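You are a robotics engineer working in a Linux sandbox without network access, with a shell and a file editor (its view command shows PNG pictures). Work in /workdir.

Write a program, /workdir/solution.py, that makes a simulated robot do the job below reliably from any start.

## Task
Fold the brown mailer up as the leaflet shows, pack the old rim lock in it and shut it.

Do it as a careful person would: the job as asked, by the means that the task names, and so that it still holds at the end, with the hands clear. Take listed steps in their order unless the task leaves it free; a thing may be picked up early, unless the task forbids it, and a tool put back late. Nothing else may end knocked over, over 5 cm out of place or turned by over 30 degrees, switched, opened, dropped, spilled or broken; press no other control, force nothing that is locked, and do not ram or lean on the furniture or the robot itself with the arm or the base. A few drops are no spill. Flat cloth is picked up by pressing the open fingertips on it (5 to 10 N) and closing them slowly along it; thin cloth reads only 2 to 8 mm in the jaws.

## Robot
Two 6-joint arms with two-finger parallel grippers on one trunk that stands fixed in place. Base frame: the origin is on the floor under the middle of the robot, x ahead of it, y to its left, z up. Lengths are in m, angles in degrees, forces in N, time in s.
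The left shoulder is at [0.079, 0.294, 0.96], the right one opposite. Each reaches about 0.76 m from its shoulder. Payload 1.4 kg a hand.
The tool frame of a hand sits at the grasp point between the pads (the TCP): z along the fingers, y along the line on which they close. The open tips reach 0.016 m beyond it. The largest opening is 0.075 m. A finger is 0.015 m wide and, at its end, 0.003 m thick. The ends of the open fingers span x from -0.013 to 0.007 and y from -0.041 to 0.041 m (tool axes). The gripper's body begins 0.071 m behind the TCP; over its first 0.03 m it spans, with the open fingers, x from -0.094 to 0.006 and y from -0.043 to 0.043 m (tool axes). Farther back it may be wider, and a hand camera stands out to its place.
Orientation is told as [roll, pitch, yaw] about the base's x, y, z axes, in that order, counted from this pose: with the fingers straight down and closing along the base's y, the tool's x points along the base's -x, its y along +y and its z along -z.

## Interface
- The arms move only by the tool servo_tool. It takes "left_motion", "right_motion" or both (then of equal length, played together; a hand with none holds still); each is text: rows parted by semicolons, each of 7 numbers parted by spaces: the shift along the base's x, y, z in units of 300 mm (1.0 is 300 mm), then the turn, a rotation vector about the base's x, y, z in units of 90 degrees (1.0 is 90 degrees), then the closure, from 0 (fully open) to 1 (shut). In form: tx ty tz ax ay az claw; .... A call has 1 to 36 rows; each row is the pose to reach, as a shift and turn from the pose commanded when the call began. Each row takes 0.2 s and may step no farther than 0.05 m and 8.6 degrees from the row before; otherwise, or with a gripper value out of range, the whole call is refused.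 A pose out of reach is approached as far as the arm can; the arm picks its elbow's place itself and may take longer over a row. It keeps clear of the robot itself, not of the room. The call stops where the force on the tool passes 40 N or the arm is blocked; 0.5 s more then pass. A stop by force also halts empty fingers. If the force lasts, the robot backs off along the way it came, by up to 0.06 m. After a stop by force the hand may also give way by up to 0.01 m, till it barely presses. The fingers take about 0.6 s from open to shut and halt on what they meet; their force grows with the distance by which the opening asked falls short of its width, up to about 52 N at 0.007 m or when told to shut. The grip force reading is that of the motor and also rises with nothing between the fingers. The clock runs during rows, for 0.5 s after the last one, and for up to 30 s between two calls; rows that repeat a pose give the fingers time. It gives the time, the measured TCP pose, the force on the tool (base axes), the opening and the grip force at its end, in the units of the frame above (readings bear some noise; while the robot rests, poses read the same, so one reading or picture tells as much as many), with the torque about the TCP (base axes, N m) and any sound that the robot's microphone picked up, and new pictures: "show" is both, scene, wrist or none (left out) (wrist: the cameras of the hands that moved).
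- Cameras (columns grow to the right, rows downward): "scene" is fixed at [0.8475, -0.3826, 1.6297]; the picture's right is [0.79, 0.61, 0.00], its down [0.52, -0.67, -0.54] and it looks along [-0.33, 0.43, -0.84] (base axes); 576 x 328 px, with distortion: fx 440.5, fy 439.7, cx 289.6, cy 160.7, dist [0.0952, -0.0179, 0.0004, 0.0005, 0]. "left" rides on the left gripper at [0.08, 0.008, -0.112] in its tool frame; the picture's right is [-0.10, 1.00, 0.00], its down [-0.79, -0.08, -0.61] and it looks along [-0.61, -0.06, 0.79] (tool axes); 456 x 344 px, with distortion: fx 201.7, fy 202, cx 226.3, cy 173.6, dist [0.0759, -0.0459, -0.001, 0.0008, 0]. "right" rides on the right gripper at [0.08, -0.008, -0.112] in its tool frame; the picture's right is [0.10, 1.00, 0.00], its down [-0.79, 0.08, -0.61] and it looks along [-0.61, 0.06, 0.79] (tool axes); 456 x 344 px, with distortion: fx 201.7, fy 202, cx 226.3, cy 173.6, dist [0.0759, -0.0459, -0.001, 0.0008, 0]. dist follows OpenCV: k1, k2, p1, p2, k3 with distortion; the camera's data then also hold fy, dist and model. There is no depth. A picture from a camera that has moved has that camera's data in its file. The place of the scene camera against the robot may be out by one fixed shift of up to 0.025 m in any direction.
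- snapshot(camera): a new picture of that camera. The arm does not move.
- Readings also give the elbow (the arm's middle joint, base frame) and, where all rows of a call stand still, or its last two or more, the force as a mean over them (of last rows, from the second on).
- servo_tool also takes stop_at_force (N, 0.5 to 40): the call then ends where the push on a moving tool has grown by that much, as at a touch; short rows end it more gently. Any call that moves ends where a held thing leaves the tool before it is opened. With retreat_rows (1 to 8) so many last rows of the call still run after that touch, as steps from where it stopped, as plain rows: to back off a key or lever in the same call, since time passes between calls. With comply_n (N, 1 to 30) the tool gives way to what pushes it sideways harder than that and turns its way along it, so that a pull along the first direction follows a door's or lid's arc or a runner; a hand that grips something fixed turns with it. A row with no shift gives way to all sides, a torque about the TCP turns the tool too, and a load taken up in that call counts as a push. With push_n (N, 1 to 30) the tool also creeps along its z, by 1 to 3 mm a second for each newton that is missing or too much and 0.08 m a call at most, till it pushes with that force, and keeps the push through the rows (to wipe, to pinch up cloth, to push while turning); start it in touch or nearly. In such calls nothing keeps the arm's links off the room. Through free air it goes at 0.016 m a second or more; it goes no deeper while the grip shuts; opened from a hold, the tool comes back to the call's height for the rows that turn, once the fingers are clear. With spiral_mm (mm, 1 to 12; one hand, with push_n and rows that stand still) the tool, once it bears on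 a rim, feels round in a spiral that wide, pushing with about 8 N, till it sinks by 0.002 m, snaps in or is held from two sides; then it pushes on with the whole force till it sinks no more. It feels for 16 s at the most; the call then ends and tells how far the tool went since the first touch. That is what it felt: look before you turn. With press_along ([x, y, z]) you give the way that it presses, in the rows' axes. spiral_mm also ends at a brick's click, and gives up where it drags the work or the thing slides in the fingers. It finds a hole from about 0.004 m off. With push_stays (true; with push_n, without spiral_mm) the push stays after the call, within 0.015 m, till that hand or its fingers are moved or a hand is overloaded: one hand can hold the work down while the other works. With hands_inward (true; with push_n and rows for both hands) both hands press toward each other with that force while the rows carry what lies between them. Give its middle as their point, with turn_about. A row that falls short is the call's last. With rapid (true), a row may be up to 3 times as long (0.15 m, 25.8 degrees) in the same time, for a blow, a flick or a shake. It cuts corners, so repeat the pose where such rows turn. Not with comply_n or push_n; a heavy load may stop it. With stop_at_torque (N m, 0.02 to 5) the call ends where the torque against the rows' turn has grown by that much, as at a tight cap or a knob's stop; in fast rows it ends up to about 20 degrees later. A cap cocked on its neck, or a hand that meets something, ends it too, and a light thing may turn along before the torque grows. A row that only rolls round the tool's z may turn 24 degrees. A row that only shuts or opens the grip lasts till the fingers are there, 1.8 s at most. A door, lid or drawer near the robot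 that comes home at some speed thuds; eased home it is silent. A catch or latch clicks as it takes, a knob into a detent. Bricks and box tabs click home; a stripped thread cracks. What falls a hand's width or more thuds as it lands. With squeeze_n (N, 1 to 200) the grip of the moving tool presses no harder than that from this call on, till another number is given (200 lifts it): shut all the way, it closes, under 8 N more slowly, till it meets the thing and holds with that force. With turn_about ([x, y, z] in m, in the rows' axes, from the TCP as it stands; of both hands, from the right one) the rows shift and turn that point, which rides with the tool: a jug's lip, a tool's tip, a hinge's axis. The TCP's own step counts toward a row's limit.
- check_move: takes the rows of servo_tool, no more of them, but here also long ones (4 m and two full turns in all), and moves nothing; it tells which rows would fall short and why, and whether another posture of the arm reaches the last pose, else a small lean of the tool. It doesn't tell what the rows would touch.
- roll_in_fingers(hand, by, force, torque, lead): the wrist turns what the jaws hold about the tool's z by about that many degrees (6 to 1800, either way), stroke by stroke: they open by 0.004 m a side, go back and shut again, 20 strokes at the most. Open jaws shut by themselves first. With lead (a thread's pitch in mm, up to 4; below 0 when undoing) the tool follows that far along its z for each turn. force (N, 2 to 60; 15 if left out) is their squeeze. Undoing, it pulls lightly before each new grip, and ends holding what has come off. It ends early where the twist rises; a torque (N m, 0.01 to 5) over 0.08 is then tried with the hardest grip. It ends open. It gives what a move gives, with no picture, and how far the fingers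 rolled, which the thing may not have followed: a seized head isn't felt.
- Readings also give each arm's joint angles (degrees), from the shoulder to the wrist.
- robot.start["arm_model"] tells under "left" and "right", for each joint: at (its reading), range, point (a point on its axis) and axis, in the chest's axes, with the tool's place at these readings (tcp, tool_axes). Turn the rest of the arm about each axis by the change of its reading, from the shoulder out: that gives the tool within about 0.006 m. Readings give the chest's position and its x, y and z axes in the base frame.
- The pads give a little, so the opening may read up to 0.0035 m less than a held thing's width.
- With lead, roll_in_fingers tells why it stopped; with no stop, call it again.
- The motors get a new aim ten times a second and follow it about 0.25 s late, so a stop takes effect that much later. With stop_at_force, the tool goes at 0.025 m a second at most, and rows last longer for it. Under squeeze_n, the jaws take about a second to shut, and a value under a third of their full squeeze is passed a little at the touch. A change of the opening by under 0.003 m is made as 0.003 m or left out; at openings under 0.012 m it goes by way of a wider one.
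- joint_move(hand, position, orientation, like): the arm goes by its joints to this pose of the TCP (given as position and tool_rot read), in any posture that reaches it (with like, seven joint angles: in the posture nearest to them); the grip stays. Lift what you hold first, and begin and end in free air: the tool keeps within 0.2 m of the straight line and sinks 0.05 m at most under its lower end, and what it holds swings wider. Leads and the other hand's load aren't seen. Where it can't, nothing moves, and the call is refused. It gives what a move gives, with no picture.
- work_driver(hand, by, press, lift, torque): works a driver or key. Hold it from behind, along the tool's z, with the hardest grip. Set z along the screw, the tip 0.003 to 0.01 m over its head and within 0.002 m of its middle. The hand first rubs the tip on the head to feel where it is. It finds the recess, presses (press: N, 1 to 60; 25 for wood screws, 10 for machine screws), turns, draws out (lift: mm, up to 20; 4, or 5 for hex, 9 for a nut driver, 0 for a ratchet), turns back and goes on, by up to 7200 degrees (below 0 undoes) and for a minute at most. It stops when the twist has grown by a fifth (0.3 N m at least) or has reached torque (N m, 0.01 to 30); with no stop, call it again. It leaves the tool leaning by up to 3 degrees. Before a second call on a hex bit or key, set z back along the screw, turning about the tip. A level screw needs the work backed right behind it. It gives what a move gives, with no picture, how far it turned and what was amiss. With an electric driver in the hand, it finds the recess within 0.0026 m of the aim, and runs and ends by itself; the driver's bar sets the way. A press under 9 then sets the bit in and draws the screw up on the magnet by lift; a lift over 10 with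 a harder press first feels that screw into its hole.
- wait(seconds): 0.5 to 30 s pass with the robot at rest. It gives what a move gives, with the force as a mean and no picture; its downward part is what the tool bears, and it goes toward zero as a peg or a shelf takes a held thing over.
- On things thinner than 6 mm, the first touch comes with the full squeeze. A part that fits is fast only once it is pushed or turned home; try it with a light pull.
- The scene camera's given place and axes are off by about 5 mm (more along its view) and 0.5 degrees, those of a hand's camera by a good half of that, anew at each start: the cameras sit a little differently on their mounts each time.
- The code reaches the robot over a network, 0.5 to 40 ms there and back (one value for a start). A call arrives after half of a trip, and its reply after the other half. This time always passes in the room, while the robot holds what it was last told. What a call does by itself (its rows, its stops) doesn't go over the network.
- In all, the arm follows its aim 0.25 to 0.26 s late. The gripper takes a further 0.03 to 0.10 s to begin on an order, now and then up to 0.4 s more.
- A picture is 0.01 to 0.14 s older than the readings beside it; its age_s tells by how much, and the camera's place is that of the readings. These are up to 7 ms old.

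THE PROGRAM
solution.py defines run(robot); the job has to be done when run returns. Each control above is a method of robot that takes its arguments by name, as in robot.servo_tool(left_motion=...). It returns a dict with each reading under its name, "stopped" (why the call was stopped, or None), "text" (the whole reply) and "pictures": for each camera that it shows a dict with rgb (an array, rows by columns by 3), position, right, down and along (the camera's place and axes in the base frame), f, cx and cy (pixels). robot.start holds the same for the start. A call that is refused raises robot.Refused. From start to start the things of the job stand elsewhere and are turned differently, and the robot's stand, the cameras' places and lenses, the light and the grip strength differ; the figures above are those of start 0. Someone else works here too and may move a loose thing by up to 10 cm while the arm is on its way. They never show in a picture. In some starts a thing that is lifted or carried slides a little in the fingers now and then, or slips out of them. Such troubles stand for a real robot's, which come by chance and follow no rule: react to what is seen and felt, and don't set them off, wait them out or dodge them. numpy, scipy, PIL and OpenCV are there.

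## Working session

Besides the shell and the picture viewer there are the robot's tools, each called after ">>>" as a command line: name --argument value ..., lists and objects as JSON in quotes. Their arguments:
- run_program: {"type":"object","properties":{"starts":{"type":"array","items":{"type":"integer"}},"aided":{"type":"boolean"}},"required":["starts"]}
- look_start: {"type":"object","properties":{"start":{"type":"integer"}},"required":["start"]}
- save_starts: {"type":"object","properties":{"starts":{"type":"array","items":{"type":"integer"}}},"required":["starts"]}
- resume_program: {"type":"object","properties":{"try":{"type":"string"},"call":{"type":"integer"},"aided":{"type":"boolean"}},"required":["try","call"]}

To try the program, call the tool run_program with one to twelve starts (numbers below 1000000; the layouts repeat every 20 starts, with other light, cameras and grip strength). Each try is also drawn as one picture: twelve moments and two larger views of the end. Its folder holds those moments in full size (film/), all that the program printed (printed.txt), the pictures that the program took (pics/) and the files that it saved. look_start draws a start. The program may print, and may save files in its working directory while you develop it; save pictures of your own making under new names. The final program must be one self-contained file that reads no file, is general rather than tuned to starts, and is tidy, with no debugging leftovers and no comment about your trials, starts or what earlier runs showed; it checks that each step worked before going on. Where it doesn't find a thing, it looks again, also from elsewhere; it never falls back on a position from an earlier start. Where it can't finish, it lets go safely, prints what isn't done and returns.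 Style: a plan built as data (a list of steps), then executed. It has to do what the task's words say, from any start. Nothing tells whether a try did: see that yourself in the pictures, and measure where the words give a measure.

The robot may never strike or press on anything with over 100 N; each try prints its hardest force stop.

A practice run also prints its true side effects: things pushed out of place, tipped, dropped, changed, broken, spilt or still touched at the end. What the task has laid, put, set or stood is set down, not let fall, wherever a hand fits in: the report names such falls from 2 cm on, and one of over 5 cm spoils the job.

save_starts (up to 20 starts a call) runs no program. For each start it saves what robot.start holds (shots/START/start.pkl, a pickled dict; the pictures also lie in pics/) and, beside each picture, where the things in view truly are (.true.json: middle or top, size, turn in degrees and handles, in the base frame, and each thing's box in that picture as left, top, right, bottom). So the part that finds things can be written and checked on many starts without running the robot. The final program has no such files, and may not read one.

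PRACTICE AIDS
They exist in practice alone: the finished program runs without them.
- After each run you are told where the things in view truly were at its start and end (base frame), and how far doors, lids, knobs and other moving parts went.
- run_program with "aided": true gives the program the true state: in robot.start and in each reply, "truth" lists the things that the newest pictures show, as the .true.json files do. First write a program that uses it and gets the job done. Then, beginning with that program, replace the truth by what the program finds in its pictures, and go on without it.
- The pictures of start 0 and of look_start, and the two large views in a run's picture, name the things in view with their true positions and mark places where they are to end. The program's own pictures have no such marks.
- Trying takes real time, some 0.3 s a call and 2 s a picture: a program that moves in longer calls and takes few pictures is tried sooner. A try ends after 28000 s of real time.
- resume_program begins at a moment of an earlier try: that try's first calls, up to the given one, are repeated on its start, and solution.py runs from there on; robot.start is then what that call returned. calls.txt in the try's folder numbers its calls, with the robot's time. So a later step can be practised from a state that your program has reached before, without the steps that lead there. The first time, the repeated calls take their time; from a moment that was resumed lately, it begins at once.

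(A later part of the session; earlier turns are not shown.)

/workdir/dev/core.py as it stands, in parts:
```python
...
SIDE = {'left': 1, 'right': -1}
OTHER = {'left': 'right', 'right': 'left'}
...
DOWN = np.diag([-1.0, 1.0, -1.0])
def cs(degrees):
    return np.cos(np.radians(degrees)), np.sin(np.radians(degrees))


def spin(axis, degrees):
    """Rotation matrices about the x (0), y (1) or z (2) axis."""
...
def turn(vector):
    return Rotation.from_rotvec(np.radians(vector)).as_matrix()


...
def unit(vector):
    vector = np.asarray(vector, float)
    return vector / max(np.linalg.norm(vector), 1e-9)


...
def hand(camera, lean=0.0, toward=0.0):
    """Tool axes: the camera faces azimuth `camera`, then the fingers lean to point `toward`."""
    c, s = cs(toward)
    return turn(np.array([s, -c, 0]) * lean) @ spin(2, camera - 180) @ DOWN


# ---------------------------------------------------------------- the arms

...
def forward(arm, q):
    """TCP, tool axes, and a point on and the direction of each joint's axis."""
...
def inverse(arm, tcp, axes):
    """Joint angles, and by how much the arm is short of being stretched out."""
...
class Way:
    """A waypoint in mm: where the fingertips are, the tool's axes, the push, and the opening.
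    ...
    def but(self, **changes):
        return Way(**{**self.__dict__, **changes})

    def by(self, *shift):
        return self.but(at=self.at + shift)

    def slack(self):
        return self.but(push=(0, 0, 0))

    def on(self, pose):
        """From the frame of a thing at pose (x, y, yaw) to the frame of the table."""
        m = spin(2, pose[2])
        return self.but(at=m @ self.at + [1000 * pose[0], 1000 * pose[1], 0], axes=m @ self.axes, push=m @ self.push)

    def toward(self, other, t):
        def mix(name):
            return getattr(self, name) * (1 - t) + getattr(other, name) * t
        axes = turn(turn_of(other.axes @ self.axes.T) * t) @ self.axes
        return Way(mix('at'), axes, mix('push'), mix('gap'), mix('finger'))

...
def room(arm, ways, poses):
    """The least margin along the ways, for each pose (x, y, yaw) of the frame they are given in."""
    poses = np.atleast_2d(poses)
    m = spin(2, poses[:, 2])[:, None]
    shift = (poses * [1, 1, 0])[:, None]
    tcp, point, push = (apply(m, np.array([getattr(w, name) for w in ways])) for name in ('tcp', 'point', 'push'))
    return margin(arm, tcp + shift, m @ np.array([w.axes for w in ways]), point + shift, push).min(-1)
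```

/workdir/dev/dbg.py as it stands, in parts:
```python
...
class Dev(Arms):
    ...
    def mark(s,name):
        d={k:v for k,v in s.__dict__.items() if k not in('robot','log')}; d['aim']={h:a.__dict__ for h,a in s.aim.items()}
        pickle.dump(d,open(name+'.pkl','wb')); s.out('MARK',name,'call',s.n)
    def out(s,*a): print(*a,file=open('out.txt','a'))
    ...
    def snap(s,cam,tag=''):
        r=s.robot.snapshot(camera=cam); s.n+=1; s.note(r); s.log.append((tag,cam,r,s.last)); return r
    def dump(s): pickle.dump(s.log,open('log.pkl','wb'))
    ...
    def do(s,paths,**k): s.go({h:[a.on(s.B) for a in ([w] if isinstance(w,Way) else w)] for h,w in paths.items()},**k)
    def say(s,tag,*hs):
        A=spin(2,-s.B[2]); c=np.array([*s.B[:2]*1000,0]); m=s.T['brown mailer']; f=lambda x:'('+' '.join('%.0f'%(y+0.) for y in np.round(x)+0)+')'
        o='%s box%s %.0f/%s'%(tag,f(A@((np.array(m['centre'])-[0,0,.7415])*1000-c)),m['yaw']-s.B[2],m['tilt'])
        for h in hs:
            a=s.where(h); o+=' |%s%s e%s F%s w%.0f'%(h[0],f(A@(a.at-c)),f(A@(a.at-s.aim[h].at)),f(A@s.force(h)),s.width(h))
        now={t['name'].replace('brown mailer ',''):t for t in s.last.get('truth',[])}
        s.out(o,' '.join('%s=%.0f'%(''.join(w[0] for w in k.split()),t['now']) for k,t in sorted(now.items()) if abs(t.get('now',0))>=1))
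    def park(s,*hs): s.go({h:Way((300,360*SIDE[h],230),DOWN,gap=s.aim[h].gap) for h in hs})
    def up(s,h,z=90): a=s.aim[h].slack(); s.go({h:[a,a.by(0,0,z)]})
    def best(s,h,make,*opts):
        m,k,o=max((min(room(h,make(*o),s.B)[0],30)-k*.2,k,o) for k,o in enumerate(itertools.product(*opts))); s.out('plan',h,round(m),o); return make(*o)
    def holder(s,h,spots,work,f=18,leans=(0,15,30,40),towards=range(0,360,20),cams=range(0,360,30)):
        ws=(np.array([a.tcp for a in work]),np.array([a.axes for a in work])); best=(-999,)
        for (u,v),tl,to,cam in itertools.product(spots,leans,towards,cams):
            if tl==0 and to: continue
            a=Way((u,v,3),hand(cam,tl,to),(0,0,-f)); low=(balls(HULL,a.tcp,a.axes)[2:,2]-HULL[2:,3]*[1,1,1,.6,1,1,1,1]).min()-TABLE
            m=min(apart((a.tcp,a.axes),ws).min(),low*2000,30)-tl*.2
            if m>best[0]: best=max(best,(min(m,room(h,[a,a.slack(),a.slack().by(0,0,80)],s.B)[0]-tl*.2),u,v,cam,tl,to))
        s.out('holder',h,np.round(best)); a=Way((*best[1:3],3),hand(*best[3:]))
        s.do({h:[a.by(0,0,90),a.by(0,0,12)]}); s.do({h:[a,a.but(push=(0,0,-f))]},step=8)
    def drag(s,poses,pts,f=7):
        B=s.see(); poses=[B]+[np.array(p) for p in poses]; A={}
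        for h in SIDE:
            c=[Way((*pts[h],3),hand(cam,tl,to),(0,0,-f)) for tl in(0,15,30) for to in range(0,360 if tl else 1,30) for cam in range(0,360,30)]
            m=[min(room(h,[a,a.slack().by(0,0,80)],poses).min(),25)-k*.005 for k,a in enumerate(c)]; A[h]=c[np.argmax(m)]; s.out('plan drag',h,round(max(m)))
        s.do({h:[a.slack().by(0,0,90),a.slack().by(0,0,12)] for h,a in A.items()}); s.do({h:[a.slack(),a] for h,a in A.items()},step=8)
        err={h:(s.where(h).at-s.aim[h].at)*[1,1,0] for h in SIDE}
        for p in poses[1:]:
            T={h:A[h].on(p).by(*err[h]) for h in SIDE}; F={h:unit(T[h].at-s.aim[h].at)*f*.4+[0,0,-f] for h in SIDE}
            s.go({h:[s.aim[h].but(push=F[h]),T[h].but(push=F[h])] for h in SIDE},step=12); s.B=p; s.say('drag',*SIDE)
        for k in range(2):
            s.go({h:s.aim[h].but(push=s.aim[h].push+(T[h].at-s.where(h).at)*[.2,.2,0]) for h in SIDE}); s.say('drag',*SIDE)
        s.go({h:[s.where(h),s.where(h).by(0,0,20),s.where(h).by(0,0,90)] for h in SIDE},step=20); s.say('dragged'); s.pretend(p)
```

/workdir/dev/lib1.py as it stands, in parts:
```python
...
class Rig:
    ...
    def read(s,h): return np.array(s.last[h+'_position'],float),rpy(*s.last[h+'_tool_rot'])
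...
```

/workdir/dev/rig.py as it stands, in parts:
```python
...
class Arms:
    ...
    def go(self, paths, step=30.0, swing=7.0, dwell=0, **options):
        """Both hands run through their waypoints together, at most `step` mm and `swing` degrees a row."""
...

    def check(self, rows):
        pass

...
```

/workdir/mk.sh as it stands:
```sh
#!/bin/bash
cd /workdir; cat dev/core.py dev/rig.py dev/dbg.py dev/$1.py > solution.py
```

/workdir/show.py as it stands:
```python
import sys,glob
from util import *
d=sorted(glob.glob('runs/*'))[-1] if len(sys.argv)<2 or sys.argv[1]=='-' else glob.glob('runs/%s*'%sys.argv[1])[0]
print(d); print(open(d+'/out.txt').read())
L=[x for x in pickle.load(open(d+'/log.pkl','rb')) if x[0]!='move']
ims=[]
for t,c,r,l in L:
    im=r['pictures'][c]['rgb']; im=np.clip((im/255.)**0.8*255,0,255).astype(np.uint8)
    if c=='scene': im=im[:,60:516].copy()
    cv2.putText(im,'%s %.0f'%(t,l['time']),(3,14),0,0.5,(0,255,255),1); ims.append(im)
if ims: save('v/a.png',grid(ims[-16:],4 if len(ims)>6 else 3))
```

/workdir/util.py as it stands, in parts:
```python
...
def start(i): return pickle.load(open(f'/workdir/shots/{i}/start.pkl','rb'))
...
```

>>> run_program --starts '[3]' --aided true

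```text
start 3: the program ran to its end; ended at 51 s after 29 calls; force stops 0; side effects: none; picture: runs/031_start3/film.png
truly, at the start (base frame, m): brown mailer middle [0.392, -0.008, 0.741], turned -16.0 degrees; old rim lock middle [0.588, -0.172, 0.75], turned 35.0 degrees; brown mailer inside top [0.393, -0.004, 0.743], turned -16.0 degrees; brown mailer front wall middle [0.373, -0.078, 0.741], turned to 0.0 degrees (shut 90.0, open 0.0); brown mailer left back ear middle [0.31, 0.09, 0.741], turned to 0.0 degrees (shut 90.0, open 0.0); brown mailer left inner wall middle [0.232, 0.037, 0.741], turned to 0.0 degrees (shut 90.0, open 0.0); brown mailer left wall top middle [0.258, 0.03, 0.741], turned to -0.0 degrees (shut 90.0, open 0.0); brown mailer left outer wall middle [0.284, 0.023, 0.741], turned to -0.0 degrees (shut 90.0, open 0.0); brown mailer left front ear middle [0.271, -0.048, 0.741], turned to -0.0 degrees (shut 90.0, open 0.0); brown mailer right front ear middle [0.475, -0.106, 0.741], turned to -0.0 degrees (shut 90.0, open 0.0); brown mailer left lid wing middle [0.341, 0.159, 0.741], turned to 0.0 degrees (shut 90.0, open 0.0); brown mailer back wall middle [0.412, 0.063, 0.741], turned to -0.0 degrees (shut 90.0, open 0.0); brown mailer lid middle [0.432, 0.132, 0.741], turned to -0.0 degrees (shut 90.0, open 0.0); brown mailer right outer wall middle [0.501, -0.038, 0.741], turned to -0.0 degrees (shut 90.0, open 0.0); brown mailer right wall top middle [0.527, -0.045, 0.741], turned to 0.0 degrees (shut 90.0, open 0.0); brown mailer tuck flap middle [0.45, 0.198, 0.741], turned to -0.0 degrees (shut 90.0, open 0.0)
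truly, at the end (base frame, m): brown mailer middle [0.368, -0.041, 0.741], turned -18.0 degrees; old rim lock middle [0.588, -0.172, 0.75], turned 35.0 degrees; brown mailer inside top [0.369, -0.038, 0.743], turned -18.0 degrees; brown mailer left lid wing middle [0.325, 0.127, 0.742], turned to 0.0 degrees (shut 90.0, open 0.0); brown mailer tuck flap middle [0.435, 0.161, 0.742], turned to 0.0 degrees (shut 90.0, open 0.0); brown mailer front wall middle [0.345, -0.109, 0.752], turned to 25.4 degrees (shut 90.0, open 0.0); brown mailer right front ear middle [0.446, -0.141, 0.751], turned to 0.1 degrees (shut 90.0, open 0.0); mailer leaflet middle [0.633, 0.319, 0.873], turned -43.0 degrees; brown mailer lid middle [0.414, 0.097, 0.742], turned to -0.0 degrees (shut 90.0, open 0.0); brown mailer left front ear middle [0.245, -0.074, 0.751], turned to 0.1 degrees (shut 90.0, open 0.0); brown mailer left back ear middle [0.29, 0.06, 0.742], turned to 0.1 degrees (shut 90.0, open 0.0); brown mailer right outer wall middle [0.475, -0.077, 0.742], turned to 0.1 degrees (shut 90.0, open 0.0); brown mailer back wall middle [0.391, 0.028, 0.742], turned to 0.0 degrees (shut 90.0, open 0.0); brown mailer right wall top middle [0.5, -0.086, 0.742], turned to -0.0 degrees (shut 90.0, open 0.0); brown mailer right inner wall middle [0.526, -0.094, 0.742], turned to 0.1 degrees (shut 90.0, open 0.0); brown mailer right lid wing middle [0.503, 0.068, 0.742], turned to 0.0 degrees (shut 90.0, open 0.0)
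truly, parts that move: brown mailer front wall turns from 90 (shut) to 0 (open) degrees: 0 at the start, -0.1 to 54.7 on the way, 25.4 at the end; brown mailer left back ear turns from 90 (shut) to 0 (open) degrees: 0 at the start, 0 to 0.1 on the way, 0.1 at the end; brown mailer left inner wall turns from 90 (shut) to 0 (open) degrees: 0 at the start, 0 to 0 on the way, 0 at the end; brown mailer left wall top turns from 90 (shut) to 0 (open) degrees: -0 at the start, -0 to -0 on the way, 0 at the end; brown mailer left outer wall turns from 90 (shut) to 0 (open) degrees: -0 at the start, -0 to 0.1 on the way, 0.1 at the end; brown mailer left front ear turns from 90 (shut) to 0 (open) degrees: -0 at the start, -0 to 0.1 on the way, 0.1 at the end; brown mailer right front ear turns from 90 (shut) to 0 (open) degrees: -0 at the start, -0 to 0.1 on the way, 0.1 at the end; brown mailer left lid wing turns from 90 (shut) to 0 (open) degrees: 0 at the start, 0 to 0 on the way, 0 at the end
```

```bash
cd /workdir; python3 show.py
```

```text
runs/031_start3
plan drag left 25
plan drag right 25
drag box(7 4 0) 2/0 |l(-99 145 3) e(-1 -2 0) F(-2 -1 -6) w0 |r(163 3 3) e(0 2 0) F(-2 -3 -7) w0 
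drag box(2 9 0) 4/0 |l(-101 145 3) e(-4 -2 0) F(3 0 -8) w0 |r(161 5 3) e(-2 5 0) F(1 -3 -7) w0 
drag box(-1 11 0) 5/0 |l(-102 144 3) e(-6 -2 0) F(4 0 -8) w0 |r(160 4 3) e(-3 4 0) F(2 -3 -7) w0 
drag box(2 8 0) 2/0 |l(-89 144 3) e(7 -2 0) F(3 1 -7) w0 |r(163 -7 3) e(0 -7 0) F(2 -3 -7) w0 
drag box(3 7 0) 2/0 |l(-87 144 3) e(9 -2 0) F(2 1 -7) w0 |r(163 -8 3) e(0 -8 0) F(1 -1 -6) w0 
dragged box(3 7 0) 2/0 
MARK m1 call 10
plan right 27 (135, 90)
holder left [ 30. -35.  14.  60.   0.   0.]
under box(-2 5 -1) 2/0 |l(-40 16 1) e(-5 2 -2) F(0 0 -18) w0 |r(46 -100 -15) e(1 -12 5) F(-6 8 -9) w0 
f box(-5 9 -1) 4/0 |r(47 -93 -8) e(2 -10 2) F(-4 6 -2) w0 fw=5
f box(-4 14 -1) 7/0 |r(50 -83 3) e(5 -3 1) F(-2 5 1) w0 fw=9
f box(-4 17 -1) 9/0 |r(51 -78 8) e(6 -5 -4) F(-3 5 1) w0 fw=15
f box(-2 21 -1) 11/0 |r(54 -62 26) e(9 7 -1) F(-1 4 4) w0 fw=40
f box(-1 23 -1) 13/0 |r(55 -51 32) e(10 8 0) F(-1 5 1) w0 fw=50
f box(-2 28 -1) 16/0 |r(57 -41 33) e(12 7 -1) F(-2 6 -1) w0 fw=55
f box(-3 33 -1) 19/0 |r(59 -34 30) e(14 3 -1) F(-3 6 -5) w0 fw=52
f box(-7 38 -1) 23/0 |r(63 -31 16) e(18 -4 -9) F(-4 6 -4) w0 fw=33
f box(-9 41 -1) 24/0 |r(65 -34 -1) e(20 -13 -17) F(-5 6 -4) w0 fw=12
f box(-9 41 -1) 24/0 |r(65 -34 -2) e(20 -16 -12) F(-5 7 -7) w0 fw=12
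flat box(-9 41 -1) 25/0 |r(65 -35 -3) e(20 -18 -9) F(-6 7 -15) w0 fw=12
rest box(-9 41 -1) 25/0 |r(46 -100 69) e(1 0 -1) F(0 0 1) w0 fw=25
MARK m2 call 29
```

```bash
cd /workdir; python3 - <<'E'
s=open('dev/core.py').read()
s=s.replace('''# ---------------------------------------------------------------- the arms''','''def blade(toward, lean, flip, sway=0.0):
    """Tool axes with the flat of the fingers facing azimuth `toward` and leaning to point that way.

    The camera is to the left (flip 1) or right (-1); `sway` leans the hand toward its camera's side."""
    c, s = cs(toward)
    return turn(np.array([s, -c, 0]) * lean) @ hand(toward + 90 * flip, sway, toward - 90 * flip)


# ---------------------------------------------------------------- the arms''')
open('dev/core.py','w').write(s)
s=open('dev/dbg.py').read()
s=s.replace("cams=range(0,360,30)):","cams=range(0,360,30),gap=0):").replace("a=Way((u,v,3),hand(cam,tl,to),(0,0,-f)); low","a=Way((u,v,3),hand(cam,tl,to),(0,0,-f),gap)\n            if gap and abs(a.axes[2,1])>.01: continue\n            low").replace("a=Way((*best[1:3],3),hand(*best[3:]))","a=Way((*best[1:3],3),hand(*best[3:]),gap=gap)").replace("towards=range(0,360,20)","towards=range(0,360,30)")
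open('dev/dbg.py','w').write(s)
E
cat > dev/e12.py <<'E'
def front(g,h='right'):
    U=40
    def make(flip,sway):
        R=blade(90,45,flip,sway); L=[Way((U,-118,30),R),Way((U,-114,-18),R),Way((U,-88,-20),R)]
        for a in (10,25,40):
            c,s=cs(a); L.append(Way((U,-49.5-47.5*c+13,47.5*s-18),R,(0,4*s,4*c)))
        for a in (60,80,100,120,140,160,172):
            c,s=cs(a); L.append(Way((U,-49.5-35*c-4*s,35*s-4*c+1.5),R,(0,5.5*s,5.5*c)))
        return L
    L=g.best(h,make,(1,-1),(10,25,-10,-25,35))
    o=OTHER[h]; g.holder(o,[(U-10,16)],L,25); H=g.aim[o]; A=spin(2,g.B[2])
    g.do({h:L[:3]}); g.say('under',*SIDE)
    for a in L[3:]:
        g.go({h:a.on(g.B),o:H.but(push=H.push-A@a.push*[.6,.6,0])},step=10); g.say('f',h)
    g.do({h:a.but(push=(0,0,-12),at=(U,-15,6))},dwell=3); g.say('flat',h); g.snap('scene','flat')
    g.do({h:[L[k].slack().by(*unit(L[k].push)*-8) for k in(-2,-4,-6)]+[L[0].but(at=(U,-100,70))]},step=20); g.say('rest',h)
def run(robot):
    g=Dev(robot,'/workdir/runs/031_start3/m1.pkl')
    try:
        front(g); g.up('left'); g.park(*SIDE); g.snap('scene'); g.mark('m2')
    except Trouble as e: g.out(e)
    finally: g.dump()
E
./mk.sh e12; python3 mock.py 3 runs/031_start3/m1.pkl
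```

```text
plan right 2 (1, -25)
holder left [ 25.  30.  16. 270.  15. 300.]
REACH left -186 at [380.  -1.  93.] q [ 41.  24. 109.  36.  86. 178.]
 t=22
```

```bash
cd /workdir; python3 - <<'E'
s=open('dev/rig.py').read()
s=s.replace('''    def check(self, rows):''','''    def swing(self, arm, start, end):
        """Waypoints on the straight line to `end`, with the wrist turning as its joints allow."""
        a, b = (inverse(arm, way.tcp, way.axes)[0] for way in (start, end))
        return [start.toward(end, t).but(axes=forward(arm, a + (b - a) * t)[1]) for t in (0.25, 0.5, 0.75)] + [end]

    def check(self, rows):''')
open('dev/rig.py','w').write(s)
s=open('dev/dbg.py').read()
s=s.replace("    def park(s,*hs): s.go({h:Way((300,360*SIDE[h],230),DOWN,gap=s.aim[h].gap) for h in hs})","""    def park(s,*hs): s.go({h:s.swing(h,s.aim[h],Way((300,360*SIDE[h],230),DOWN,gap=s.aim[h].gap)) for h in hs})
    def to(s,paths,**k):
        P={h:[a.on(s.B) for a in ([w] if isinstance(w,Way) else w)] for h,w in paths.items()}
        s.go({h:s.swing(h,s.aim[h],w[0])+w[1:] for h,w in P.items()},**k)""")
s=s.replace("s.do({h:[a.by(0,0,90),a.by(0,0,12)]})","s.to({h:[a.by(0,0,90),a.by(0,0,12)]})").replace("s.do({h:[a.slack().by(0,0,90)","s.to({h:[a.slack().by(0,0,90)")
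s=s.replace("s.out('plan',h,round(m),o); return","s.out('plan',h,round(m),o,np.round([room(h,[a],s.B)[0] for a in make(*o)]).astype(int) if m<10 else ''); return")
open('dev/dbg.py','w').write(s)
E
sed -i 's/g.do({h:L\[:3\]})/g.to({h:L[:3]})/; s/(10,25,-10,-25,35)/(10,25,-10,-25,35,-35,45)/' dev/e12.py; ./mk.sh e12; python3 mock.py 3 runs/031_start3/m1.pkl
```

```text
plan right 29 (1, -35) 
holder left [ 25.  30.  16. 270.  15. 300.]
 t=54
```

>>> resume_program --try "031_start3" --call 10 --aided true

```text
start 3: the program ran to its end; ended at 55 s after 19 calls; force stops 0; side effects: none; picture: runs/032_start3/film.png
truly, at the start (base frame, m): brown mailer middle [0.392, -0.008, 0.741], turned -16.0 degrees; old rim lock middle [0.588, -0.172, 0.75], turned 35.0 degrees; brown mailer inside top [0.393, -0.004, 0.743], turned -16.0 degrees; brown mailer front wall middle [0.373, -0.078, 0.741], turned to 0.0 degrees (shut 90.0, open 0.0); brown mailer left back ear middle [0.31, 0.09, 0.741], turned to 0.0 degrees (shut 90.0, open 0.0); brown mailer left inner wall middle [0.232, 0.037, 0.741], turned to 0.0 degrees (shut 90.0, open 0.0); brown mailer left wall top middle [0.258, 0.03, 0.741], turned to -0.0 degrees (shut 90.0, open 0.0); brown mailer left outer wall middle [0.284, 0.023, 0.741], turned to -0.0 degrees (shut 90.0, open 0.0); brown mailer left front ear middle [0.271, -0.048, 0.741], turned to -0.0 degrees (shut 90.0, open 0.0); brown mailer right front ear middle [0.475, -0.106, 0.741], turned to -0.0 degrees (shut 90.0, open 0.0); brown mailer left lid wing middle [0.341, 0.159, 0.741], turned to 0.0 degrees (shut 90.0, open 0.0); brown mailer back wall middle [0.412, 0.063, 0.741], turned to -0.0 degrees (shut 90.0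, open 0.0); brown mailer lid middle [0.432, 0.132, 0.741], turned to -0.0 degrees (shut 90.0, open 0.0); brown mailer right outer wall middle [0.501, -0.038, 0.741], turned to -0.0 degrees (shut 90.0, open 0.0); brown mailer right wall top middle [0.527, -0.045, 0.741], turned to 0.0 degrees (shut 90.0, open 0.0); brown mailer tuck flap middle [0.45, 0.198, 0.741], turned to -0.0 degrees (shut 90.0, open 0.0)
truly, at the end (base frame, m): brown mailer middle [0.348, -0.076, 0.742], turned -43.0 degrees; old rim lock middle [0.588, -0.172, 0.75], turned 35.0 degrees; brown mailer inside top [0.351, -0.073, 0.743], turned -43.0 degrees; brown mailer right front ear middle [0.389, -0.188, 0.764], turned to -2.4 degrees (shut 90.0, open 0.0); brown mailer front wall middle [0.312, -0.115, 0.765], turned to 80.5 degrees (shut 90.0, open 0.0); brown mailer right inner wall middle [0.47, -0.189, 0.742], turned to 0.1 degrees (shut 90.0, open 0.0); brown mailer right wall top middle [0.451, -0.171, 0.742], turned to -0.1 degrees (shut 90.0, open 0.0); brown mailer right outer wall middle [0.431, -0.152, 0.742], turned to 0.0 degrees (shut 90.0, open 0.0); brown mailer left lid wing middle [0.378, 0.095, 0.742], turned to 0.0 degrees (shut 90.0, open 0.0); mailer leaflet middle [0.633, 0.319, 0.873], turned -43.0 degrees; brown mailer left front ear middle [0.232, -0.045, 0.763], turned to -6.3 degrees (shut 90.0, open 0.0); brown mailer left back ear middle [0.318, 0.049, 0.742], turned to 0.1 degrees (shut 90.0, open 0.0); brown mailer right back ear middle [0.475, -0.095, 0.742], turned to 0.0 degrees (shut 90.0, open 0.0); brown mailer left inner wall middle [0.225, 0.037, 0.742], turned to 0.0 degrees (shut 90.0, open 0.0); brown mailer tuck flap middle [0.493, 0.081,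 0.742], turned to 0.0 degrees (shut 90.0, open 0.0); brown mailer left wall top middle [0.245, 0.019, 0.742], turned to 0.0 degrees (shut 90.0, open 0.0)
truly, parts that move: brown mailer front wall turns from 90 (shut) to 0 (open) degrees: 0 at the start, 0 to 143 on the way, 80.5 at the end; brown mailer left back ear turns from 90 (shut) to 0 (open) degrees: 0 at the start, 0 to 0.1 on the way, 0.1 at the end; brown mailer left inner wall turns from 90 (shut) to 0 (open) degrees: 0 at the start, 0 to 0 on the way, 0 at the end; brown mailer left wall top turns from 90 (shut) to 0 (open) degrees: -0 at the start, -0 to -0 on the way, 0 at the end; brown mailer left outer wall turns from 90 (shut) to 0 (open) degrees: -0 at the start, -0 to -0 on the way, 0 at the end; brown mailer left front ear turns from 90 (shut) to 0 (open) degrees: -0 at the start, -19.2 to 0.1 on the way, -6.3 at the end; brown mailer right front ear turns from 90 (shut) to 0 (open) degrees: -0 at the start, -15.5 to 7.5 on the way, -2.4 at the end; brown mailer left lid wing turns from 90 (shut) to 0 (open) degrees: 0 at the start, 0 to 0 on the way, 0 at the end
```

```bash
cd /workdir; python3 show.py
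```

```text
runs/032_start3
plan right 29 (1, -35) 
holder left [ 25.  30.  16. 270.  15. 300.]
under box(0 1 -1) 0/0 |l(22 18 -2) e(-8 2 -5) F(0 0 -24) w0 |r(40 -96 -19) e(0 -8 1) F(-4 5 -4) w0 
f box(0 1 -1) 0/0 |r(39 -94 -8) e(-1 -11 2) F(-5 9 -2) w0 fw=10
f box(0 1 -1) 0/0 |r(40 -91 2) e(0 -12 -1) F(-5 9 -1) w0 fw=23 rfe=3
f box(0 1 -1) 0/0 |r(40 -82 16) e(0 -9 3) F(-4 9 -2) w0 fw=44 rfe=6
f box(0 1 -1) 0/0 |r(41 -69 29) e(1 1 0) F(0 4 3) w0 fw=66 rfe=8
f box(0 1 -1) 0/0 |r(41 -59 33) e(1 1 -3) F(0 5 1) w0 fw=82 rfe=1
f box(0 1 -1) 0/0 |r(41 -47 33) e(1 0 -3) F(0 4 0) w0 fw=103 rfe=1
f box(0 1 -1) 0/0 |r(43 -34 31) e(3 1 -3) F(0 4 -2) w0 fw=124 rfe=1
f box(0 1 -1) 0/0 |r(43 -28 25) e(3 -3 -2) F(-2 6 -5) w0 fw=137 lfe=-4 rfe=-4
f box(0 1 -1) 0/0 |r(43 -26 22) e(3 -8 5) F(-4 8 -9) w0 fw=142 lfe=-16 rfe=-16
f box(0 1 -1) 0/0 |r(43 -25 21) e(3 -10 11) F(-5 10 -11) w0 fw=143 lfe=-19 rfe=-14
flat box(0 1 -1) 0/0 |r(43 -26 20) e(3 -11 14) F(-5 11 -19) w0 fw=143 lfe=-19 rfe=-13
rest box(0 1 -1) 0/0 |r(40 -101 71) e(0 -1 1) F(-1 2 -1) w0 fw=80 lfe=-6 rfe=-2
MARK m2 call 29
```

```bash
cd /workdir; python3 - <<'E'
s=open('dev/core.py').read()
s=s.replace('''    def toward(self, other, t):''','''    def about(self, centre, vector):
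        m = turn(vector)
        return self.but(at=m @ (self.at - centre) + centre, axes=m @ self.axes)

    def toward(self, other, t):''')
open('dev/core.py','w').write(s)
E
cat > dev/e13.py <<'E'
def pinch(g,h,u,angle,sways=(0,15,-15,30,-30)):
    c,s=cs(angle)
    def make(flip,sway):
        a=Way((u,-49.5-16*c,1.5+16*s),blade(90,90-angle,flip,sway),gap=36); return [a.by(0,-70*c,70*s),a]
    L=g.best(h,make,(1,-1),sways); g.to({h:L},step=20); g.do({h:L[1].but(gap=0)},squeeze_n=25,dwell=3); g.say('pinch',h); return L[1].but(gap=0)
def back(g,h='left'):
    o=OTHER[h]; U=20
    def make(flip,sway):
        R=blade(270,45,flip,sway); L=[Way((U,256,70),R),Way((U,250,6),R),Way((U,216,6),R)]
        for a in (15,30,45):
            c,s=cs(a); L.append(Way((U,49.5+185*c-16,185*s-18),R,(0,-s,c)))
        for a,r in ((62,160),(80,140),(98,105),(114,75),(128,52),(138,43)):
            c,s=cs(a); f=200/r; L.append(Way((U,49.5+r*c+4*s,r*s-4*c+1.5),R,(0,-f*s,f*c)))
        L.append(Way((U,17,30),R,(0,-6,-15)))
        return L
    L=g.best(h,make,(1,-1),(0,15,-15,30,-30))
    a=pinch(g,o,35,80); g.do({o:a.about((0,-49.5,1.5),(13,0,0)).by(0,0,2)}); g.say('tilt',o); g.out(g.T['tuck flap']['centre'])
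    g.to({h:L[:3]},step=20); g.say('under',h); g.snap('scene','under')
    g.do({o:[a.about((0,-49.5,1.5),(6,0,0))]}); b=a.but(gap=30); g.do({o:b.about((0,-49.5,1.5),(6,0,0))},dwell=2,squeeze_n=200); g.do({o:b.by(0,-15,75)}); g.say('free')
    H=g.best(o,lambda flip,sway:[Way((102,-12,3),blade(180,48,flip,sway),(0,0,-20))],(1,-1),(22,))[0]
    g.to({o:[H.slack().by(0,0,85),H.slack().by(0,0,22)]}); g.do({o:[H.slack(),H]},step=8); g.say('hold',o,h); g.mark('m3')
    for a in L[3:]:
        g.do({h:a,o:H.but(push=H.push-a.push*[.6,.6,0])},step=15); g.say('b',h)
    g.snap('scene','flat')
    g.do({h:[L[-3].slack().by(0,6,6),Way((U,60,62),a.axes),Way((U,110,80),a.axes),Way((U,130,200),a.axes)],o:H},step=20); g.say('rest',h); g.up(o)
def run(robot):
    g=Dev(robot,'/workdir/runs/032_start3/m2.pkl')
    try:
        back(g); g.park(*SIDE); g.snap('scene'); g.mark('m4')
    except Trouble as e: g.out(e)
    finally: g.dump()
E
./mk.sh e13; python3 mock.py 3 runs/032_start3/m2.pkl
```

```text
Traceback (most recent call last):
  File "/workdir/mock.py", line 24, in <module>
    os.chdir('/tmp/mock'); open('out.txt','w'); m.run(rob)
                                                ~~~~~^^^^^
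  File "/workdir/solution.py", line 388, in run
    back(g); g.park(*SIDE); g.snap('scene'); g.mark('m4')
    ~~~~^^^
  File "/workdir/solution.py", line 378, in back
    g.do({o:[a.about((0,-49.5,1.5),(6,0,0))]}); b=a.but(gap=30); g.do({o:b.about((0,-49.5,1.5),(6,0,0))},dwell=2,squeeze_n=200); g.do({o:b.by(0,-15,75)}); g.say('free')
    ~~~~^^^^^^^^^^^^^^^^^^^^^^^^^^^^^^^^^^^^^^
  File "/workdir/solution.py", line 321, in do
    def do(s,paths,**k): s.go({h:[a.on(s.B) for a in ([w] if isinstance(w,Way) else w)] for h,w in paths.items()},**k)
                         ~~~~^^^^^^^^^^^^^^^^^^^^^^^^^^^^^^^^^^^^^^^^^^^^^^^^^^^^^^^^^^^^^^^^^^^^^^^^^^^^^^^^^^^^^^^^^
  File "/workdir/solution.py", line 251, in go
    self.send({arm: some[first:first + 36] for arm, some in orders.items()}, options)
    ~~~~~~~~~^^^^^^^^^^^^^^^^^^^^^^^^^^^^^^^^^^^^^^^^^^^^^^^^^^^^^^^^^^^^^^^^^^^^^^^^
  File "/workdir/solution.py", line 301, in send
    try: Arms.send(s,o,k)
         ~~~~~~~~~^^^^^^^
  File "/workdir/solution.py", line 279, in send
    self.last = self.robot.servo_tool(**motions, **options)
                ~~~~~~~~~~~~~~~~~~~~~^^^^^^^^^^^^^^^^^^^^^^
  File "/workdir/mock.py", line 15, in servo_tool
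    Q=Rot.from_rotvec(D[:,3:6]*np.pi/2); assert np.degrees((Q[1:]*Q[:-1].inv()).magnitude()).max()<=8.6
                                                ^^^^^^^^^^^^^^^^^^^^^^^^^^^^^^^^^^^^^^^^^^^^^^^^^^^^^^^
AssertionError
```

```bash
cd /workdir; ls; ls dev; cat mk.sh; cat dev/core.py
```

```text
avg.npy
cal3.pkl
dev
k.py
mk.sh
mock.py
pics
poses.pkl
runs
shots
show.py
solution.py
start0
t1.py
t10.py
t2.py
t3.py
t4.py
t5.py
t6.py
t7.py
t8.py
t9.py
util.py
v
base.py
core.py
dbg.py
e1.py
e10.py
e11.py
e12.py
e13.py
e2.py
e3.py
e4.py
e5.py
e6.py
e7.py
e8.py
e9.py
kin.py
lib0.py
lib1.py
rig.py
#!/bin/bash
cd /workdir; cat dev/core.py dev/rig.py dev/dbg.py dev/$1.py > solution.py
import itertools
import math
import pickle

import cv2
import numpy as np
from scipy.spatial.transform import Rotation

SIDE = {'left': 1, 'right': -1}
OTHER = {'left': 'right', 'right': 'left'}
TABLE = 0.740
OPEN = 75.0
DOWN = np.diag([-1.0, 1.0, -1.0])


def cs(degrees):
    return np.cos(np.radians(degrees)), np.sin(np.radians(degrees))


def spin(axis, degrees):
    """Rotation matrices about the x (0), y (1) or z (2) axis."""
    c, s = cs(np.asarray(degrees, float))
    m = np.zeros(c.shape + (3, 3))
    i, j = (axis + 1) % 3, (axis + 2) % 3
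    m[..., axis, axis] = 1
    m[..., i, i] = m[..., j, j] = c
    m[..., j, i], m[..., i, j] = s, -s
    return m


def turn(vector):
    return Rotation.from_rotvec(np.radians(vector)).as_matrix()


def turn_of(matrix):
    return Rotation.from_matrix(matrix).as_rotvec(degrees=True)


def apply(matrix, vector):
    return (matrix @ np.asarray(vector, float)[..., None])[..., 0]


def unit(vector):
    vector = np.asarray(vector, float)
    return vector / max(np.linalg.norm(vector), 1e-9)


def wrap(degrees):
    return (degrees + 180) % 360 - 180


def hand(camera, lean=0.0, toward=0.0):
    """Tool axes: the camera faces azimuth `camera`, then the fingers lean to point `toward`."""
    c, s = cs(toward)
    return turn(np.array([s, -c, 0]) * lean) @ spin(2, camera - 180) @ DOWN


def blade(toward, lean, flip, sway=0.0):
    """Tool axes with the flat of the fingers facing azimuth `toward` and leaning to point that way.

    The camera is to the left (flip 1) or right (-1); `sway` leans the hand toward its camera's side."""
    c, s = cs(toward)
    return turn(np.array([s, -c, 0]) * lean) @ hand(toward + 90 * flip, sway, toward - 90 * flip)


# ---------------------------------------------------------------- the arms

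UPPER, FORE, WRIST, BEND = 0.2639, 0.2523, 0.074, 13.77
WRIST_AT = np.array([-0.0442, 0, -0.1662])
TIP = np.array([0.0005, 0, 0.0155])
LIMITS = np.array([[-148, 173], [-88, 118], [2, 142], [-88, 88], [2, 178], [-118, 118]], float)
STIFFNESS = np.array([80, 80, 80, 10, 10, 10.0])
STICTION = np.array([0.25, 0.7, 0.43, 0.4, 0.4, 0.35])
BALLS = np.array([[0, 0, 0, .012], [-.022, 0, -.065, .04], [-.065, 0, -.08, .035], [-.05, 0, -.112, .04],
                  [-.044, 0, -.174, .035], [.085, 0, -.123, .02], [0, .04, -.075, .01], [0, -.04, -.075, .01]])
HULL = np.array([[0, 0, .005, .008], [-.01, 0, -.025, .022], [-.022, 0, -.065, .04], [-.065, 0, -.08, .035],
                 [-.05, 0, -.112, .045], [-.044, 0, -.166, .088], [.085, 0, -.123, .028], [.04, 0, -.12, .025],
                 [0, .045, -.085, .018], [0, -.045, -.085, .018]])


def forward(arm, q):
    """TCP, tool axes, and a point on and the direction of each joint's axis."""
    s = SIDE[arm]
    q = np.moveaxis(np.asarray(q, float), -1, 0)
    swing = spin(2, -s * q[0])
    base = np.broadcast_to([0.06, 0.3 * s, 0.96], swing.shape[:-1])
    shoulder = base + 0.02 * swing[..., 0]
    elbow = shoulder + UPPER * (swing @ spin(1, q[1]))[..., 2]
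    knuckle = elbow + FORE * (swing @ spin(1, q[1] + q[2] - BEND))[..., 2]
    pitched = swing @ spin(1, q[1] + q[2] + q[3])
    wrist = knuckle + WRIST * pitched[..., 2]
    axes = pitched @ spin(0, -s * (q[4] - 90)) @ spin(2, -s * q[5])
    across = swing[..., 1]
    return (wrist - axes @ WRIST_AT, axes, np.stack([base, shoulder, elbow, knuckle, wrist, wrist], -2),
            np.stack([-s * swing[..., 2], across, across, across, -s * pitched[..., 0], -s * axes[..., 2]], -2))


def inverse(arm, tcp, axes):
    """Joint angles, and by how much the arm is short of being stretched out."""
    s = SIDE[arm]
    w = tcp + axes @ WRIST_AT - [0.06, 0.3 * s, 0.96]
    swing = np.degrees(np.arctan2(w[..., 1], w[..., 0]))
    m = spin(2, -swing) @ axes
    pitch = np.degrees(np.arctan2(m[..., 0, 2], m[..., 2, 2])) % 360
    m = spin(1, -pitch) @ m
    yaw = np.degrees(np.arctan2(-m[..., 1, 2], m[..., 2, 2]))
    m = spin(0, -yaw) @ m
    roll = np.degrees(np.arctan2(m[..., 1, 0], m[..., 0, 0]))
    c, n = cs(pitch)
    r, z = np.hypot(w[..., 0], w[..., 1]) - 0.02 - WRIST * n, w[..., 2] - WRIST * c
    far = np.hypot(r, z)
    e = np.arccos(np.clip((far ** 2 - UPPER ** 2 - FORE ** 2) / (2 * UPPER * FORE), -1, 1))
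    q1 = np.degrees(np.arctan2(r, z) - np.arctan2(FORE * np.sin(e), UPPER + FORE * np.cos(e)))
    q2 = np.degrees(e) + BEND
    return np.stack([-s * swing, q1, q2, pitch - q1 - q2, 90 - s * yaw, -s * roll], -1), UPPER + FORE - far


def deflection(arm, q, point, force):
    """How far the soft joints must be commanded past q to push with `force` at `point`."""
    _, _, origins, axes = forward(arm, q)
    return np.degrees(apply(np.cross(axes, point[..., None, :] - origins), force) / STIFFNESS)


def balls(shape, tcp, axes):
    return tcp[..., None, :] + shape[:, :3] @ np.swapaxes(axes, -1, -2)


def margin(arm, tcp, axes, point=None, force=None):
    """Room in mm before a pose meets the arm's reach, a joint's end or the robot's mounting plate."""
    q, slack = inverse(arm, tcp, axes)
    if force is not None and np.any(force):
        q = q + deflection(arm, q, point, force)
        tcp, axes = forward(arm, q)[:2]
    at = balls(BALLS, tcp, axes)
    dx, dz = at[..., 0] - 0.153, np.maximum(at[..., 2] - 0.855, 0.805 - at[..., 2])
    plate = np.hypot(np.maximum(dx, 0), np.maximum(dz, 0)) + np.minimum(np.maximum(dx, dz), 0) - BALLS[:, 3] - 0.018
    ends = np.minimum(q - LIMITS[:, 0], LIMITS[:, 1] - q).min(-1)
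    return np.minimum(np.minimum(2000 * (slack - 0.003), 1000 * plate.min(-1)), 3 * (ends - 2))


def apart(one, two):
    """Room in mm between two hands, each given as (tcp, axes)."""
    a, b = balls(HULL, *one), balls(HULL, *two)
    gaps = np.linalg.norm(a[..., :, None, :] - b[..., None, :, :], axis=-1) - HULL[:, 3, None] - HULL[:, 3]
    return 1000 * gaps.min((-1, -2))


class Way:
    """A waypoint in mm: where the fingertips are, the tool's axes, the push, and the opening.

    `finger` is -1 or 1 to place one fingertip at the point, 0 to place the middle between them."""

    def __init__(self, at, axes, push=(0, 0, 0), gap=0.0, finger=0.0):
        self.at, self.axes, self.push = np.array(at, float), axes, np.array(push, float)
        self.gap, self.finger = gap, finger

    def but(self, **changes):
        return Way(**{**self.__dict__, **changes})

    def by(self, *shift):
        return self.but(at=self.at + shift)

    def slack(self):
        return self.but(push=(0, 0, 0))

    def on(self, pose):
        """From the frame of a thing at pose (x, y, yaw) to the frame of the table."""
        m = spin(2, pose[2])
        return self.but(at=m @ self.at + [1000 * pose[0], 1000 * pose[1], 0], axes=m @ self.axes, push=m @ self.push)

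    def about(self, centre, vector):
        m = turn(vector)
        return self.but(at=m @ (self.at - centre) + centre, axes=m @ self.axes)

    def toward(self, other, t):
        def mix(name):
            return getattr(self, name) * (1 - t) + getattr(other, name) * t
        axes = turn(turn_of(other.axes @ self.axes.T) * t) @ self.axes
        return Way(mix('at'), axes, mix('push'), mix('gap'), mix('finger'))

    @property
    def point(self):
        return self.at / 1000 + [0, 0, TABLE]

    @property
    def tcp(self):
        return self.point - self.axes @ (TIP + [0, self.finger * self.gap / 2000, 0])


def room(arm, ways, poses):
    """The least margin along the ways, for each pose (x, y, yaw) of the frame they are given in."""
    poses = np.atleast_2d(poses)
    m = spin(2, poses[:, 2])[:, None]
    shift = (poses * [1, 1, 0])[:, None]
    tcp, point, push = (apply(m, np.array([getattr(w, name) for w in ways])) for name in ('tcp', 'point', 'push'))
    return margin(arm, tcp + shift, m @ np.array([w.axes for w in ways]), point + shift, push).min(-1)
```

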